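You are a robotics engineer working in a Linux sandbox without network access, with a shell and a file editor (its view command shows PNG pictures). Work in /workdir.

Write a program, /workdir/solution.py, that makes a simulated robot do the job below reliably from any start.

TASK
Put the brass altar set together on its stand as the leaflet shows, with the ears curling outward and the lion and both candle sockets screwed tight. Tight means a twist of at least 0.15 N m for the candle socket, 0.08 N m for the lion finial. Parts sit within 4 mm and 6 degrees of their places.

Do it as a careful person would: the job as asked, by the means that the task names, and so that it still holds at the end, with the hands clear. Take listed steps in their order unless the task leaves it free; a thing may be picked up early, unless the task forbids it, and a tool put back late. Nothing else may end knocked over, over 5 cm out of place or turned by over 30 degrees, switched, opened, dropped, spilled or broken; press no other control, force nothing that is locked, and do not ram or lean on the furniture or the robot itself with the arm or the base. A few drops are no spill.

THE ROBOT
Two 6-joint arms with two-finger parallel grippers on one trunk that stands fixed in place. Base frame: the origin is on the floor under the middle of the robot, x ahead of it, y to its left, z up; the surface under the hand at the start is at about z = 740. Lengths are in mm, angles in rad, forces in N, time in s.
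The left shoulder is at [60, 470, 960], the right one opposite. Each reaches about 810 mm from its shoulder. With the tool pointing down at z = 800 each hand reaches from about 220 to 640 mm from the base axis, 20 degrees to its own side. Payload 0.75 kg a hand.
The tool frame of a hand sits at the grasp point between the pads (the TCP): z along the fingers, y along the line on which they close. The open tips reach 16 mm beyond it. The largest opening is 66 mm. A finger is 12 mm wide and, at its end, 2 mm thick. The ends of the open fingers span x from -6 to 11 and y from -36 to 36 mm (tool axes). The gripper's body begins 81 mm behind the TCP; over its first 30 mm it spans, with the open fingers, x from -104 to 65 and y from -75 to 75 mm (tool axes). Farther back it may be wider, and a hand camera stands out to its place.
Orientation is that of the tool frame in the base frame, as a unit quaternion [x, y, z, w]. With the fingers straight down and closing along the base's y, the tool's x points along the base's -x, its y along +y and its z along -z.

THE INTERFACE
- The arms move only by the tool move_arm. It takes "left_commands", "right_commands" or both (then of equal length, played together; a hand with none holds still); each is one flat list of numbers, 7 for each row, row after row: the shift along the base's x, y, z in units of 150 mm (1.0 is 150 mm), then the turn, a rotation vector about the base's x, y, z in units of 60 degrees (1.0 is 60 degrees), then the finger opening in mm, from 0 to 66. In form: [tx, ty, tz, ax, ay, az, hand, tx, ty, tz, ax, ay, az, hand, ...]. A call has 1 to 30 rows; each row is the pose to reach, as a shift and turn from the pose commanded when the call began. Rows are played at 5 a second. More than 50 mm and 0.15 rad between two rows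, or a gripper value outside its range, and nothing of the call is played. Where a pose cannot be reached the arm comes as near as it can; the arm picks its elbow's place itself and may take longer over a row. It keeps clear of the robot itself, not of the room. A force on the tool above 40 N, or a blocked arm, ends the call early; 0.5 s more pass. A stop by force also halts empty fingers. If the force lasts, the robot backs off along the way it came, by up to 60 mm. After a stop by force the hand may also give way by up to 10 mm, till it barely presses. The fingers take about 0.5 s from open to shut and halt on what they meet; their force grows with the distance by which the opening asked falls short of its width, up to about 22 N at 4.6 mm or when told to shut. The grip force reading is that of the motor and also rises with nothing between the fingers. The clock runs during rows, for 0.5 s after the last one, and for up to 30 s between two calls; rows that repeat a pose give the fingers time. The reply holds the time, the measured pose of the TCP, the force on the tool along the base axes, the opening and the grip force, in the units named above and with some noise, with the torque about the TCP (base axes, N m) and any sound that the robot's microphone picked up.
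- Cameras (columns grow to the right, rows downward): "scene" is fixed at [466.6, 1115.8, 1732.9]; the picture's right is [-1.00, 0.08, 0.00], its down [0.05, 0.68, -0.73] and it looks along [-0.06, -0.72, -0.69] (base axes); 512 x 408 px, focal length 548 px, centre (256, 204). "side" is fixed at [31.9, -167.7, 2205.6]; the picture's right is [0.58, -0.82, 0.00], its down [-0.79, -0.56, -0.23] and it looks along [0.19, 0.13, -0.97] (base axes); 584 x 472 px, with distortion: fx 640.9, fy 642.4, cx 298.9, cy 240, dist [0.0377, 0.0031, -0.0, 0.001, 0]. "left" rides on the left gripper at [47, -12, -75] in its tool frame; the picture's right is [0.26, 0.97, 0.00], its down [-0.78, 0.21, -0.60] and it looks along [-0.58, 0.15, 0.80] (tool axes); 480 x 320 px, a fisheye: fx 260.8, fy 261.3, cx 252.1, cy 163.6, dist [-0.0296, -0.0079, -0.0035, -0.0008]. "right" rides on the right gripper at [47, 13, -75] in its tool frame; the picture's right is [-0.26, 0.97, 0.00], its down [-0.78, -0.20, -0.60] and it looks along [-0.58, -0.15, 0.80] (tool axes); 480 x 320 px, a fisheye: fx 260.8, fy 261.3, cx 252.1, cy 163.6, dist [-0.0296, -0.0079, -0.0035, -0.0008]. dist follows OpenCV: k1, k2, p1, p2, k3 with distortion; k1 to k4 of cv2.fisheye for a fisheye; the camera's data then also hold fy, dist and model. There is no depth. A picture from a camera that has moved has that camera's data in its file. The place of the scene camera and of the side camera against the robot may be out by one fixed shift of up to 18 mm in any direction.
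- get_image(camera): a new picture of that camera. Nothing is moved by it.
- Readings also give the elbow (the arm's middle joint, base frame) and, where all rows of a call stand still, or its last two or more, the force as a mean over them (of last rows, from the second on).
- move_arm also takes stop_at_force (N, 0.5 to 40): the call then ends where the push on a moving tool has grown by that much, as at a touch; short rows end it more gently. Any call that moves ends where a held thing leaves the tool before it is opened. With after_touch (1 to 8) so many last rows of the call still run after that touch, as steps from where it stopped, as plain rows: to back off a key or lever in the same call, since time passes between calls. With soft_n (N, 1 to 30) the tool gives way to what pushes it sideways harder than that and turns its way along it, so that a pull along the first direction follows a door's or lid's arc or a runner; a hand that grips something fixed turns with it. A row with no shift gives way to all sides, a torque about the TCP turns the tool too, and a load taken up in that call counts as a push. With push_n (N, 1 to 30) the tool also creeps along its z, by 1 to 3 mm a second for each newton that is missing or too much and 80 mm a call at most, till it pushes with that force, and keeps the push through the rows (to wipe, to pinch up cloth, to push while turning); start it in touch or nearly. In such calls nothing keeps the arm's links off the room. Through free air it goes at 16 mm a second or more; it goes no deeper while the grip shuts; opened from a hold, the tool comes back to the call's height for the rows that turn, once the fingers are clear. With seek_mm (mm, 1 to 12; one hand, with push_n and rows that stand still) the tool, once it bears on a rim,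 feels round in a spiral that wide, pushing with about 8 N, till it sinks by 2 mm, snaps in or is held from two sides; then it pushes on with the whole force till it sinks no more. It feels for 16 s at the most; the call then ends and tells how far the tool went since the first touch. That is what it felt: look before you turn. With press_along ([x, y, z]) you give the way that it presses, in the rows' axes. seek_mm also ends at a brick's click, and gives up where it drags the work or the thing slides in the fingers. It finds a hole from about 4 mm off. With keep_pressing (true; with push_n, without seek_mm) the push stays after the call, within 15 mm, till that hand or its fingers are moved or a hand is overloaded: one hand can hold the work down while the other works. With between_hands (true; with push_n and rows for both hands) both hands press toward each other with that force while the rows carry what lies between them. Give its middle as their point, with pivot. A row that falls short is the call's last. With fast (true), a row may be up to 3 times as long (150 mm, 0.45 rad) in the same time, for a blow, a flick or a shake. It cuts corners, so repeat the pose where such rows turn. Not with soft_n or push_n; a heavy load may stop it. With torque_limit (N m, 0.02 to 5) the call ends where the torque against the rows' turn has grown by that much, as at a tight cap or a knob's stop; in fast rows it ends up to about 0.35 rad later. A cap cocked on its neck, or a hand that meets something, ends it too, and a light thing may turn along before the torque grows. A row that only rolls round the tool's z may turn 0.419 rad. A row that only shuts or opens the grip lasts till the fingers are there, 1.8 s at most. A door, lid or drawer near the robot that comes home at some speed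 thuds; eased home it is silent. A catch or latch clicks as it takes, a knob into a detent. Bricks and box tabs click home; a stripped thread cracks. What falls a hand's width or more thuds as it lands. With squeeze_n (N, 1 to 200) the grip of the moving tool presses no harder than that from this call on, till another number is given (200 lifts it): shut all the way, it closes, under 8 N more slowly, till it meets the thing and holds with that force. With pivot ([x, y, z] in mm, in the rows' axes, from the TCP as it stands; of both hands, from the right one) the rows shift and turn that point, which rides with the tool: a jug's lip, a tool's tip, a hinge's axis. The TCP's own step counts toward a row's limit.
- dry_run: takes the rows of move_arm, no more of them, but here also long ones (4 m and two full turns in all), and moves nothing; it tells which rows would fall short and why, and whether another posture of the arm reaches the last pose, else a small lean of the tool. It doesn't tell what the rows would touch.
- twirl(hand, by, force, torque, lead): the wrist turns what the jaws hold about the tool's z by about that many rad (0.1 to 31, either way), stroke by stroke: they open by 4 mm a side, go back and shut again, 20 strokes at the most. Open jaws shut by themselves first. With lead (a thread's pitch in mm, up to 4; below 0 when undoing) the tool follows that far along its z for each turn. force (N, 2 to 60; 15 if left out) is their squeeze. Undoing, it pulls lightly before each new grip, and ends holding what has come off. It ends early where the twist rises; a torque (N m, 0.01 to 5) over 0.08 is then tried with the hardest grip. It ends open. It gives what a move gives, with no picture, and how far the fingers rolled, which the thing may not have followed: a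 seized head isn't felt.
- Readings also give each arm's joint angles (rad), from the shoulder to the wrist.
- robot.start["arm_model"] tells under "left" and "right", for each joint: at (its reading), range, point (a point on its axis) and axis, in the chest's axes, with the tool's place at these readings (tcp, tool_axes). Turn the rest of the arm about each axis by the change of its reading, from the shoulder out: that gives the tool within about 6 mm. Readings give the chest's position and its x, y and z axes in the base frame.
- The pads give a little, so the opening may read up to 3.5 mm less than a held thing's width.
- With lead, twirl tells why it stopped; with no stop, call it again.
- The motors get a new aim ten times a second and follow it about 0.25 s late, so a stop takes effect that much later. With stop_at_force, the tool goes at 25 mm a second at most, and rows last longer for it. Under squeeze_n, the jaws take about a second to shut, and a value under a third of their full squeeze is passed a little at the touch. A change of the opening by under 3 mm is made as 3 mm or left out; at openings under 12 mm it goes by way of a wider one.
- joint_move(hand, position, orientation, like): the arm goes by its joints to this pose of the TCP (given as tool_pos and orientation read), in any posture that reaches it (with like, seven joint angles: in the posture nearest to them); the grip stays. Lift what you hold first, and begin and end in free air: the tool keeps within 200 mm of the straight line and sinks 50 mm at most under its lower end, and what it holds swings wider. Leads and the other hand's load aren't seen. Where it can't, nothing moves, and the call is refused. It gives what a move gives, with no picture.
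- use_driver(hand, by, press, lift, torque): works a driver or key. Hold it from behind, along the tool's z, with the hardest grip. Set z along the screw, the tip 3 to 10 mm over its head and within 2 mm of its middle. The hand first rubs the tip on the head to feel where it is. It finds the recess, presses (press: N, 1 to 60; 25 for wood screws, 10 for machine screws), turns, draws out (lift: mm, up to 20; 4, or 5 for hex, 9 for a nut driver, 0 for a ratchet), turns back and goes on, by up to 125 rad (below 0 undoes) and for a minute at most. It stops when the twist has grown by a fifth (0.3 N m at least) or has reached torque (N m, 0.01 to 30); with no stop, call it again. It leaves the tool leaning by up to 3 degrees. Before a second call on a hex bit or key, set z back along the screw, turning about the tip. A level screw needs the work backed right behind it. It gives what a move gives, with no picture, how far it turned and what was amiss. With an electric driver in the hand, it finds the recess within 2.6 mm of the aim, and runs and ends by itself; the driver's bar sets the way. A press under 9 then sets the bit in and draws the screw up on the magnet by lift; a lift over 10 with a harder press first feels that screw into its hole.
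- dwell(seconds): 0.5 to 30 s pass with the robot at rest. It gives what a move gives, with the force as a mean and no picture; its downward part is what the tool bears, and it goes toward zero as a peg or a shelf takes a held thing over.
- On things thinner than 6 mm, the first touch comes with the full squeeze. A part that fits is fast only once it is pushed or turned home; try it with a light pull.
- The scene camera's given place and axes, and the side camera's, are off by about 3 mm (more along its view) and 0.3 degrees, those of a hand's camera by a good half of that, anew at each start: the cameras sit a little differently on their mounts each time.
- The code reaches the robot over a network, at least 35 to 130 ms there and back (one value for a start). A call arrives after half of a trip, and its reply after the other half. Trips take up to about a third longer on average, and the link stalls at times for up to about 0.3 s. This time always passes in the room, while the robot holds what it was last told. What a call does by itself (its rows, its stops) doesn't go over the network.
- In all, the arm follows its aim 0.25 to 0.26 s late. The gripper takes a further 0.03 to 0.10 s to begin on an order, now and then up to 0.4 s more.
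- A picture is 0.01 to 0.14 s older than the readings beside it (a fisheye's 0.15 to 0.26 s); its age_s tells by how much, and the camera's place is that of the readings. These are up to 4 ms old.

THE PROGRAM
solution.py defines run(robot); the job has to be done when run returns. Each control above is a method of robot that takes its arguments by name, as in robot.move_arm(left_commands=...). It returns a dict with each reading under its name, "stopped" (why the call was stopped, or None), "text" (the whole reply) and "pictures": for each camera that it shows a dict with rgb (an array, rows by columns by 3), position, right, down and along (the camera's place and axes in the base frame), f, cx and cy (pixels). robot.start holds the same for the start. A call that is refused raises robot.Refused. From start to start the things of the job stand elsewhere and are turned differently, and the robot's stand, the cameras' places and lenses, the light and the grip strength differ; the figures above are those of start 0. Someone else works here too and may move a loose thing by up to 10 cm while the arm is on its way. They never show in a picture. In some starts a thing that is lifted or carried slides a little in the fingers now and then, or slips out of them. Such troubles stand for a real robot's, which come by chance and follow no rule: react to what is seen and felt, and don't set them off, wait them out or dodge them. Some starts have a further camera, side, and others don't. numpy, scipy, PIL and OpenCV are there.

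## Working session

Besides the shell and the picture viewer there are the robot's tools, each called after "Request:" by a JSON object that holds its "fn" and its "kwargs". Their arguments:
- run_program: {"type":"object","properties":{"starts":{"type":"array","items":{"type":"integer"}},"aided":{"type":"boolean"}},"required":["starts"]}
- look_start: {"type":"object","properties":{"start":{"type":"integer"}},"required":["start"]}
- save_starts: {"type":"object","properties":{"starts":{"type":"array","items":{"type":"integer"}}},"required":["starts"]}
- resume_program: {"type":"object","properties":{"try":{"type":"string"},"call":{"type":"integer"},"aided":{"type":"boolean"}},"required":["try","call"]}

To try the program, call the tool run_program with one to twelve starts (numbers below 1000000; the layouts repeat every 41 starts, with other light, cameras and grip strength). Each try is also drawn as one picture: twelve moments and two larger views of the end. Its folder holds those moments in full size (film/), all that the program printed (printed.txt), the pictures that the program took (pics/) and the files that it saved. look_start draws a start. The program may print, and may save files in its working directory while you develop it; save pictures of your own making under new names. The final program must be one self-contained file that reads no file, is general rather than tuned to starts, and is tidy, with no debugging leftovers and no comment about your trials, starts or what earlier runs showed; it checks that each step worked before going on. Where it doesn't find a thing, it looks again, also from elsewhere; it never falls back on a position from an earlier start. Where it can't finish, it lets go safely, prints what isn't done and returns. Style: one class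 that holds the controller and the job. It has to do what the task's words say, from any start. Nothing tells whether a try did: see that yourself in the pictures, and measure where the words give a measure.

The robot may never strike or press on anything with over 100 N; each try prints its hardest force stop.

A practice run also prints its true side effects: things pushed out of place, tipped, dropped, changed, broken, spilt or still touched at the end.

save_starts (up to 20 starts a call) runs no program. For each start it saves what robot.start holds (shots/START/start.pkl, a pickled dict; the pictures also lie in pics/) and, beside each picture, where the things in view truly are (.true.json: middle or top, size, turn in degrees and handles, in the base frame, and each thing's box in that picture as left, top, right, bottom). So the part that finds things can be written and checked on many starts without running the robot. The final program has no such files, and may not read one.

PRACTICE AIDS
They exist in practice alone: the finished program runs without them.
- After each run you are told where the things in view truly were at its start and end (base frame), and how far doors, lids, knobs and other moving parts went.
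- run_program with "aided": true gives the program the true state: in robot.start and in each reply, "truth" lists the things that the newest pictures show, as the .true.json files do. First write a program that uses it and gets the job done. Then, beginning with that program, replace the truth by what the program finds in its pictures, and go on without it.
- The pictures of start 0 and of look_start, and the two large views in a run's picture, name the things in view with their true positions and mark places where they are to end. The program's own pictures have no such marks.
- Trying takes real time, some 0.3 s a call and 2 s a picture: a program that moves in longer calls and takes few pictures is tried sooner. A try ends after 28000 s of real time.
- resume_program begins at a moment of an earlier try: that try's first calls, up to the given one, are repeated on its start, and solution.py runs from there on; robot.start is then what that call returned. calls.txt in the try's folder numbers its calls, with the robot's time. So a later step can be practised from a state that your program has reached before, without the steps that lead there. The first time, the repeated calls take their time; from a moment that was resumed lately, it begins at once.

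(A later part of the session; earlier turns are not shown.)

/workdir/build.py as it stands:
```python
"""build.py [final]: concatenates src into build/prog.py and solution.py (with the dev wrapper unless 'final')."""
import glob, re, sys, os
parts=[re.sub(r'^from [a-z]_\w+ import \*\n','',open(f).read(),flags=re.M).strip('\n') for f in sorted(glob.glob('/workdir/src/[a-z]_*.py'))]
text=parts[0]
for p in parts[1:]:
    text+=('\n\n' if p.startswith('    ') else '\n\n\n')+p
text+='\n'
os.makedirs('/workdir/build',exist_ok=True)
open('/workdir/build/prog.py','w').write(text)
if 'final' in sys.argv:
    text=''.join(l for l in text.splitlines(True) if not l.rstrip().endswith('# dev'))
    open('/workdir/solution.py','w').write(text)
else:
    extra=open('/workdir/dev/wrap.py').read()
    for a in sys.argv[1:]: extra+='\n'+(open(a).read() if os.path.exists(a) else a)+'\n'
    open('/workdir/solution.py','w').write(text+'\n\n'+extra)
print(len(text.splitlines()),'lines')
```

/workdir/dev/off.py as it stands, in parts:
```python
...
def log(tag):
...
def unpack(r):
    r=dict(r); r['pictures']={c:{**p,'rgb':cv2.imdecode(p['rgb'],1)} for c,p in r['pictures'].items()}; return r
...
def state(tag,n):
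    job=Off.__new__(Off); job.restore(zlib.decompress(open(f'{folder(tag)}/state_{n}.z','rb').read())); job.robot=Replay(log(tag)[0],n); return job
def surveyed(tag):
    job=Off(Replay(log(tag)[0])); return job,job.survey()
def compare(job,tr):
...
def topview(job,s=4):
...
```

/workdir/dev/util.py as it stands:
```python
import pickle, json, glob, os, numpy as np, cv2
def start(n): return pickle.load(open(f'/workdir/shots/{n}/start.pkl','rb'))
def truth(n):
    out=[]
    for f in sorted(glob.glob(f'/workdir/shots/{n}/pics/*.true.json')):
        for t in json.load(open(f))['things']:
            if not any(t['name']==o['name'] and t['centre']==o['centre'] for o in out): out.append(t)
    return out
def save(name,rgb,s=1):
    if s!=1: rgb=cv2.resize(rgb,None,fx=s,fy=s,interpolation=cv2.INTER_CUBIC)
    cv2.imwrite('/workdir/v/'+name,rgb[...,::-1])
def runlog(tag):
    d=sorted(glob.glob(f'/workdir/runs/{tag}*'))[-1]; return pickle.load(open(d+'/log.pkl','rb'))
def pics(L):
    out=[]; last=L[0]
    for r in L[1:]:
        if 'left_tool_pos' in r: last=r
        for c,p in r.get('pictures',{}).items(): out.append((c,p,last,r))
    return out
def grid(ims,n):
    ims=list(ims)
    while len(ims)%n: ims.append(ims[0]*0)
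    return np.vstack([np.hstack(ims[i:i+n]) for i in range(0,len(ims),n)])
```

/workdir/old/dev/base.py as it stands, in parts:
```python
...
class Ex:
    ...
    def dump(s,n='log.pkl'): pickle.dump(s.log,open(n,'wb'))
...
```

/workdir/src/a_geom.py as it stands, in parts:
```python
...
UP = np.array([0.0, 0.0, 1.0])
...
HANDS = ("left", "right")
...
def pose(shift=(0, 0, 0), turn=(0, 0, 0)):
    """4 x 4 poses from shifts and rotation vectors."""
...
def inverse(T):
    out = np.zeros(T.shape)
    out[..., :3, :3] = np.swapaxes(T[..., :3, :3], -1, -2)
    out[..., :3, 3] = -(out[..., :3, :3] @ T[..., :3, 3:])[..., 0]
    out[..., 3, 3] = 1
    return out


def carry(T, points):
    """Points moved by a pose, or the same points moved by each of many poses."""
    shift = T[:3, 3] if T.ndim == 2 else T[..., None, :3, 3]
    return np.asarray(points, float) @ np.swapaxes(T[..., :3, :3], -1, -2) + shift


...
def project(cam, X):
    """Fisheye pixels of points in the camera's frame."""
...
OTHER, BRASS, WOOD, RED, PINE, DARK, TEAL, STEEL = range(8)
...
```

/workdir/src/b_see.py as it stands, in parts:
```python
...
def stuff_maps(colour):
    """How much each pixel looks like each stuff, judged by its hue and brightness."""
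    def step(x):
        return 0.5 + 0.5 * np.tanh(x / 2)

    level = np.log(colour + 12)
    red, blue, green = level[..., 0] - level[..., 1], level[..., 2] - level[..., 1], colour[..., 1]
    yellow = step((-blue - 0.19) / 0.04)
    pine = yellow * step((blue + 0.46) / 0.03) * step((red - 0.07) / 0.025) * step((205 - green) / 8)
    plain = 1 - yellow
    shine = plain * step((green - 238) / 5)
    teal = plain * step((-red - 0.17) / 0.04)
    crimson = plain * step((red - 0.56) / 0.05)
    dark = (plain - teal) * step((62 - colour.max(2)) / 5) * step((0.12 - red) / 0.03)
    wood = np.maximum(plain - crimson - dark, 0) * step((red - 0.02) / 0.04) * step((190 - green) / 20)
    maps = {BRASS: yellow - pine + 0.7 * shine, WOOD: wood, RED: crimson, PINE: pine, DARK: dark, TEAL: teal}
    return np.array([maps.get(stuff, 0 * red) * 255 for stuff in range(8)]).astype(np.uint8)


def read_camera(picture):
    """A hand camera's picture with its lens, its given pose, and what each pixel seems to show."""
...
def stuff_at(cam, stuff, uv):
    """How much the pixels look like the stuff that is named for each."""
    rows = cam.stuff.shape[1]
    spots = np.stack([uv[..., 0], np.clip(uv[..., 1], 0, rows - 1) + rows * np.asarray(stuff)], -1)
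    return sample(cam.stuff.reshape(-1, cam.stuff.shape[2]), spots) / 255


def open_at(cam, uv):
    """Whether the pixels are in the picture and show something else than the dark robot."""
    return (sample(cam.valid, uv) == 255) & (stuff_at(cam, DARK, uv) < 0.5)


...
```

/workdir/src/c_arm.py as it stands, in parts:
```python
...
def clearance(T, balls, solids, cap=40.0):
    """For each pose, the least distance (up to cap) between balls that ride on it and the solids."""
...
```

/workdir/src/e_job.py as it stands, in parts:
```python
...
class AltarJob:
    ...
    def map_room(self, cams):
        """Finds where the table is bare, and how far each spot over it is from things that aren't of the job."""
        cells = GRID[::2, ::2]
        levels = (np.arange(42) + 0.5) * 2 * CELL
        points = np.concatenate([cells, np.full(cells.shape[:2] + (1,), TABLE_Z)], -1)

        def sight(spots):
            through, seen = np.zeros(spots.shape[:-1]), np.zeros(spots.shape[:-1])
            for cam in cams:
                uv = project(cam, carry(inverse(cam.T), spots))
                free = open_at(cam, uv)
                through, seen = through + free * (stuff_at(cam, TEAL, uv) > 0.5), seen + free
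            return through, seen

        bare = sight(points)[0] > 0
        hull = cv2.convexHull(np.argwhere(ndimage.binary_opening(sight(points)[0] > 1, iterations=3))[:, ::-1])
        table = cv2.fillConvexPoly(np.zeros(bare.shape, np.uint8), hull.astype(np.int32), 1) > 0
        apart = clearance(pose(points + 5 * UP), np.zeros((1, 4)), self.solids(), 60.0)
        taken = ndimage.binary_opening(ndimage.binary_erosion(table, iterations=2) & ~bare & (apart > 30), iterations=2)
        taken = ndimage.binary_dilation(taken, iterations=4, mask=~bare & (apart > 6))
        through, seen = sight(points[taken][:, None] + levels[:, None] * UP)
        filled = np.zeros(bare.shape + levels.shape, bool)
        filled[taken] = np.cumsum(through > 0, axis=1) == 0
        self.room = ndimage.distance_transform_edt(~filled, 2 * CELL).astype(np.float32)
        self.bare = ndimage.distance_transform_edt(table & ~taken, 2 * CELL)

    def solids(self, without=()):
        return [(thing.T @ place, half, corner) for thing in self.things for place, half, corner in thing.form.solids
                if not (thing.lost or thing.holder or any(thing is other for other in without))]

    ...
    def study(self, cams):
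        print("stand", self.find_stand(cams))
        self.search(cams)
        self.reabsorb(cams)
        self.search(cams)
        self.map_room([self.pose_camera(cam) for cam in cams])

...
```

View /workdir/v/a.png

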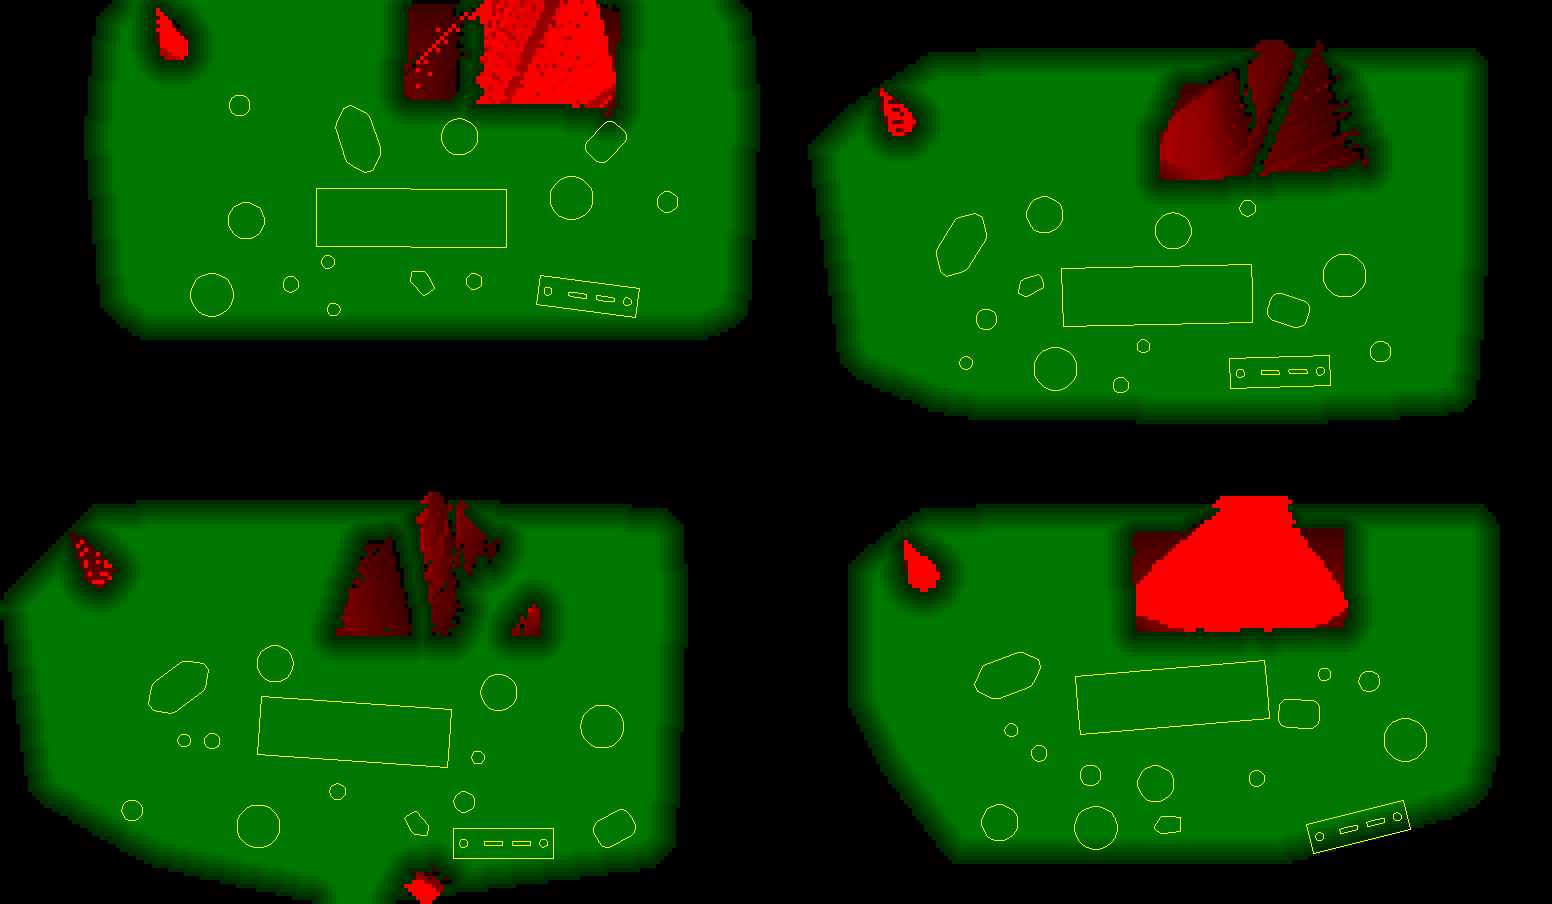

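```bash
cd /workdir; cat >> dev/off.py <<'EOF'
PAL=np.array([(0,0,0),(255,220,0),(120,60,20),(255,0,0),(255,170,140),(60,60,60),(0,160,160),(0,0,255)])
def classes(cam): return np.clip(np.tensordot(cam.stuff/255,PAL,(0,0)),0,255).astype(np.uint8)
EOF
cat > dev/t1.py <<'EOF'
from off import *
ims=[]
for n in (6,2):
  L=log(f'011_start{n}')
  for k in (7,15,22,34):
    p=list(unpack(L[0][k][2])['pictures'].values())[0]; ims+=[p['rgb'],classes(read_camera(p))]
save('a.png',grid(ims,4))
EOF
cd dev; python t1.py
```

```text
(no output)
```

View /workdir/v/a.png

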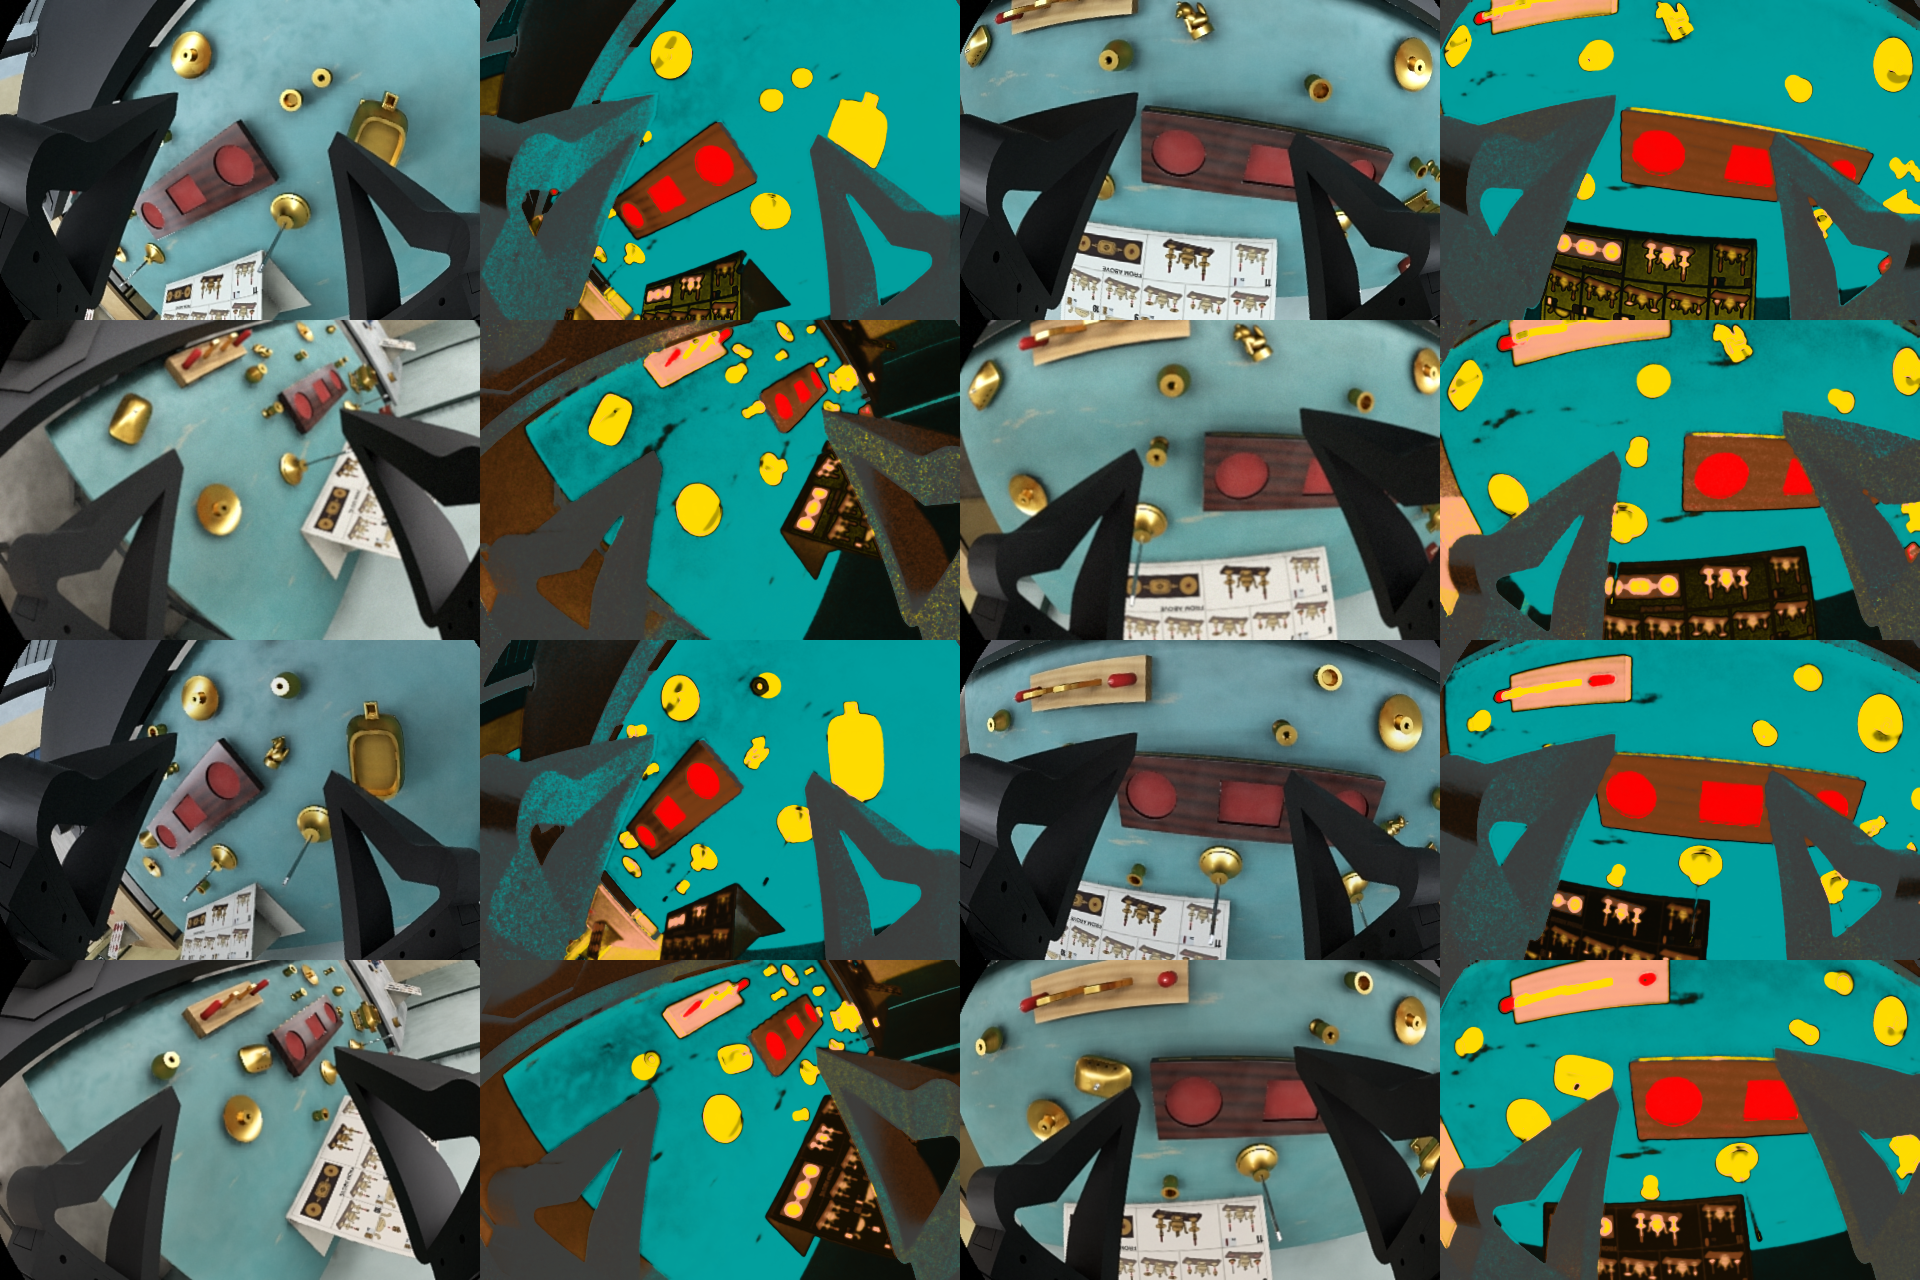

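```bash
cd /workdir; cat > dev/t1.py <<'EOF'
from off import *
rows=[]
for n in range(44):
    s=start(n)
    for h in HANDS:
        c=read_camera(s['pictures'][h]); l=np.log(c.colour+12); r=l[...,0]-l[...,1]; b=l[...,2]-l[...,1]
        m=(r<-0.1)&(c.colour[...,1]>70)&(b>-0.17)
        rows.append([n,np.median(r[m]),np.median(b[m]),np.median(c.colour[...,1][m]),m.mean()])
rows=np.array(rows)
for k in (0,1): print(np.percentile(rows[k::2],[0,5,25,50,75,95,100],axis=0).T.round(3))
for n in (1,2,6,17):
    job,cams=surveyed(f'011_start{n}')
    out=[]
    for c in cams:
        l=np.log(c.colour+12); r=l[...,0]-l[...,1]; b=l[...,2]-l[...,1]
        m=(r<-0.1)&(c.colour[...,1]>70)&(b>-0.17); out.append([np.median(r[m]),np.median(b[m]),np.median(c.colour[...,1][m])/100])
    print(np.array(out).T)
EOF
cd dev; python t1.py
```

```text
[[  0.     2.15  10.75  21.5   32.25  40.85  43.  ]
 [ -0.37  -0.36  -0.33  -0.32  -0.31  -0.27  -0.24]
 [ -0.05  -0.04  -0.01   0.     0.02   0.03   0.04]
 [120.44 125.21 139.35 148.09 154.35 176.14 206.  ]
 [  0.33   0.34   0.38   0.41   0.45   0.49   0.55]]
[[  0.     2.15  10.75  21.5   32.25  40.85  43.  ]
 [ -0.38  -0.35  -0.33  -0.31  -0.29  -0.28  -0.22]
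 [ -0.05  -0.04  -0.01  -0.     0.01   0.02   0.04]
 [118.92 134.77 139.56 146.55 156.13 163.11 165.39]
 [  0.3    0.31   0.34   0.36   0.38   0.41   0.45]]
[[-0.33 -0.32 -0.28 -0.32 -0.33 -0.33 -0.34 -0.3  -0.34 -0.28 -0.28 -0.24 -0.27 -0.29 -0.29 -0.3  -0.29 -0.3 ]
 [-0.02 -0.02 -0.02 -0.02 -0.02 -0.02 -0.02 -0.02 -0.02 -0.02 -0.02 -0.02 -0.02 -0.02 -0.02 -0.02 -0.02 -0.02]
 [ 1.62  1.71  1.79  1.58  1.6   1.71  1.66  1.65  1.6   1.57  1.66  1.55  1.45  1.55  1.57  1.51  1.56  1.65]]
[[-0.31 -0.34 -0.34 -0.34 -0.37 -0.33 -0.33 -0.31 -0.33 -0.27 -0.28 -0.26 -0.29 -0.29 -0.29 -0.29 -0.27 -0.29]
 [ 0.04  0.04  0.04  0.03  0.04  0.03  0.04  0.04  0.04 -0.01 -0.01 -0.01 -0.01 -0.01 -0.01 -0.01 -0.01 -0.01]
 [ 1.23  1.43  1.32  1.27  1.35  1.56  1.41  1.37  1.37  1.5   1.38  1.56  1.41  1.41  1.45  1.41  1.39  1.38]]
[[-0.32 -0.34 -0.35 -0.36 -0.38 -0.33 -0.35 -0.32 -0.36 -0.28 -0.29 -0.26 -0.28 -0.29 -0.3  -0.3  -0.28 -0.31]
 [ 0.03  0.03  0.03  0.02  0.02  0.02  0.02  0.02  0.03 -0.02 -0.02 -0.02 -0.02 -0.02 -0.02 -0.01 -0.01 -0.02]
 [ 1.52  1.66  1.65  1.51  1.48  1.69  1.58  1.65  1.52  1.59  1.72  1.64  1.72  1.6   1.72  1.57  1.46  1.54]]
[[-0.22 -0.23 -0.22 -0.23 -0.26 -0.25 -0.23 -0.2  -0.24 -0.2  -0.21 -0.19 -0.23 -0.22 -0.22 -0.22 -0.2  -0.22]
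 [-0.05 -0.05 -0.05 -0.05 -0.05 -0.05 -0.05 -0.05 -0.05 -0.05 -0.05 -0.05 -0.05 -0.05 -0.05 -0.05 -0.05 -0.05]
 [ 1.56  1.52  1.53  1.52  1.58  1.6   1.49  1.66  1.63  1.55  1.63  1.59  1.41  1.58  1.57  1.63  1.62  1.58]]
```

```bash
cd /workdir; python - <<'EOF'
s=open('/workdir/src/b_see.py').read()
old=s[s.index("    level = np.log(colour + 12)"):s.index("    yellow = step(")]
s=s.replace(old,"""    level, green, bright = np.log(colour + 12), colour[..., 1], colour.max(2)
    red, blue = level[..., 0] - level[..., 1], level[..., 2] - level[..., 1]
    table = (red < -0.12) & (blue > -0.15) & (green > 70)
    cast = np.median(blue[table]) if table.sum() > 2000 else 0.0
    sure = np.clip((bright - 15) / 35, 0.2, 1)  # the hue of a dark pixel is mostly grain
    red, blue = (red + 1.2 * cast) * sure, (blue - cast) * sure
""")
s=s.replace("teal = plain * step((-red - 0.17) / 0.04)","teal = plain * step((-red - 0.15) / 0.03) * step((bright - 45) / 5)")
s=s.replace("step((62 - colour.max(2)) / 5)","step((62 - bright) / 5)")
open('/workdir/src/b_see.py','w').write(s)
s=open('/workdir/src/e_job.py').read()
old=s[s.index("        def sight(spots):"):s.index("        self.room = ndimage")]
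s=s.replace(old,"""        def through(spots):
            shown, seen = np.zeros(spots.shape[:-1]), np.zeros(spots.shape[:-1])
            for cam in cams:
                uv = project(cam, carry(inverse(cam.T), spots))
                free = open_at(cam, uv)
                shown, seen = shown + free * (stuff_at(cam, TEAL, uv) > 0.7), seen + free
            return shown > np.minimum(0.3 * seen, 1)

        bare = through(points)
        hull = cv2.convexHull(np.argwhere(ndimage.binary_opening(bare, iterations=4))[:, ::-1].astype(np.int32))
        table = cv2.fillConvexPoly(np.zeros(bare.shape, np.uint8), hull, 1) > 0
        apart = clearance(pose(points + 5 * UP), np.zeros((1, 4)), self.solids(), 60.0)
        taken = ndimage.binary_opening(ndimage.binary_erosion(table, iterations=3) & ~bare & (apart > 30), iterations=2)
        taken = ndimage.binary_dilation(taken, iterations=4, mask=~bare & (apart > 6))
        filled = np.zeros(bare.shape + levels.shape, bool)
        filled[taken] = np.cumsum(through(points[taken][:, None] + levels[:, None] * UP), axis=1) < 2
""")
open('/workdir/src/e_job.py','w').write(s)
EOF
python build.py; cat > dev/t1.py <<'EOF'
from off import *
ims=[]
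for n in sys.argv[1:]:
    t=time.time(); job,cams=surveyed(f'011_start{n}'); job.study(cams); print(n,compare(job,truth(int(n))),time.time()-t)
    print('  ',*[f"{t.kind[:3]} {getattr(t,'score',0):.2f}" for t in job.things])
    ims.append(topview(job,3)); open(f'/workdir/runs/011_start{n}/state_38.z','wb').write(zlib.compress(job.state()))
pickle.dump(ims,open(f'/tmp/im{sys.argv[1]}.pkl','wb'))
EOF
cd dev; export OMP_NUM_THREADS=1; python t1.py 1 2 & python t1.py 6 17; wait; python -c "
from off import *
save('a.png',grid(sum([pickle.load(open(f'/tmp/im{n}.pkl','rb')) for n in (1,6)],[]),2))"
```

```text
1085 lines
stand True
1 shift [-5.3  1. ] dyaw 0.36  bur:0.6 ear:1.5 ear:1.1 lid:1.3 foo:0.5 foo:1.1 bal:0.8 bal:1.4 cat:1.2 cat:0.6 sle:0.6 sle:0.6 soc:0.7 soc:366.5 can:1.4 can:1.1 18.95400357246399
   sta 0.00 rac 0.61 bur 0.78 ear 0.85 ear 0.81 lid 0.85 lio 0.80 foo 0.75 foo 0.72 bal 0.90 bal 0.89 cat 0.77 cat 0.76 sle 0.89 sle 0.75 soc 0.81 soc 0.80 can 0.62 can 0.60
stand True
2 shift [-2.8  2.8] dyaw -0.08  bur:1.4 ear:1.4 ear:1.1 lid:1.0 foo:0.8 foo:1.4 bal:1.3 bal:0.4 cat:0.4 cat:1.5 sle:0.3 sle:1.7 soc:435.3 soc:0.2 can:0.6 can:1.4 18.855285167694092
   sta 0.00 rac 0.69 bur 0.71 ear 0.79 ear 0.72 lid 0.84 lio 0.67 foo 0.72 foo 0.70 bal 0.87 bal 0.86 cat 0.77 cat 0.72 sle 0.78 sle 0.66 soc 0.79 soc 0.66 can 0.53 can 0.51
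stand True
6 shift [-2.  2.] dyaw -0.14  bur:2.1 ear:1.8 ear:1.6 lid:2.3 foo:1.3 foo:1.2 bal:1.2 bal:2.5 cat:1.5 cat:2.3 sle:1.4 sle:1.3 soc:270.5 soc:1.6 can:1.3 can:2.5 19.500256776809692
   sta 0.00 rac 0.68 bur 0.78 ear 0.69 ear 0.67 lid 0.76 lio 0.62 foo 0.78 foo 0.68 bal 0.86 bal 0.75 cat 0.80 cat 0.70 sle 0.77 sle 0.74 soc 0.80 soc 0.80 can 0.53 can 0.39
stand True
17 shift [-4.3 -1.7] dyaw 0.15  bur:2.2 ear:2.7 ear:2.1 lid:1.4 foo:0.1 foo:2.3 bal:2.2 bal:1.3 cat:2.1 cat:1.5 sle:1.9 sle:2.1 soc:438.2 soc:1.3 can:1.8 can:2.2 18.788870334625244
   sta 0.00 rac 0.59 bur 0.75 ear 0.69 ear 0.62 lid 0.77 lio 0.57 foo 0.73 foo 0.64 bal 0.91 bal 0.83 cat 0.72 cat 0.69 sle 0.82 sle 0.75 soc 0.79 soc 0.70 can 0.55 can 0.45
```

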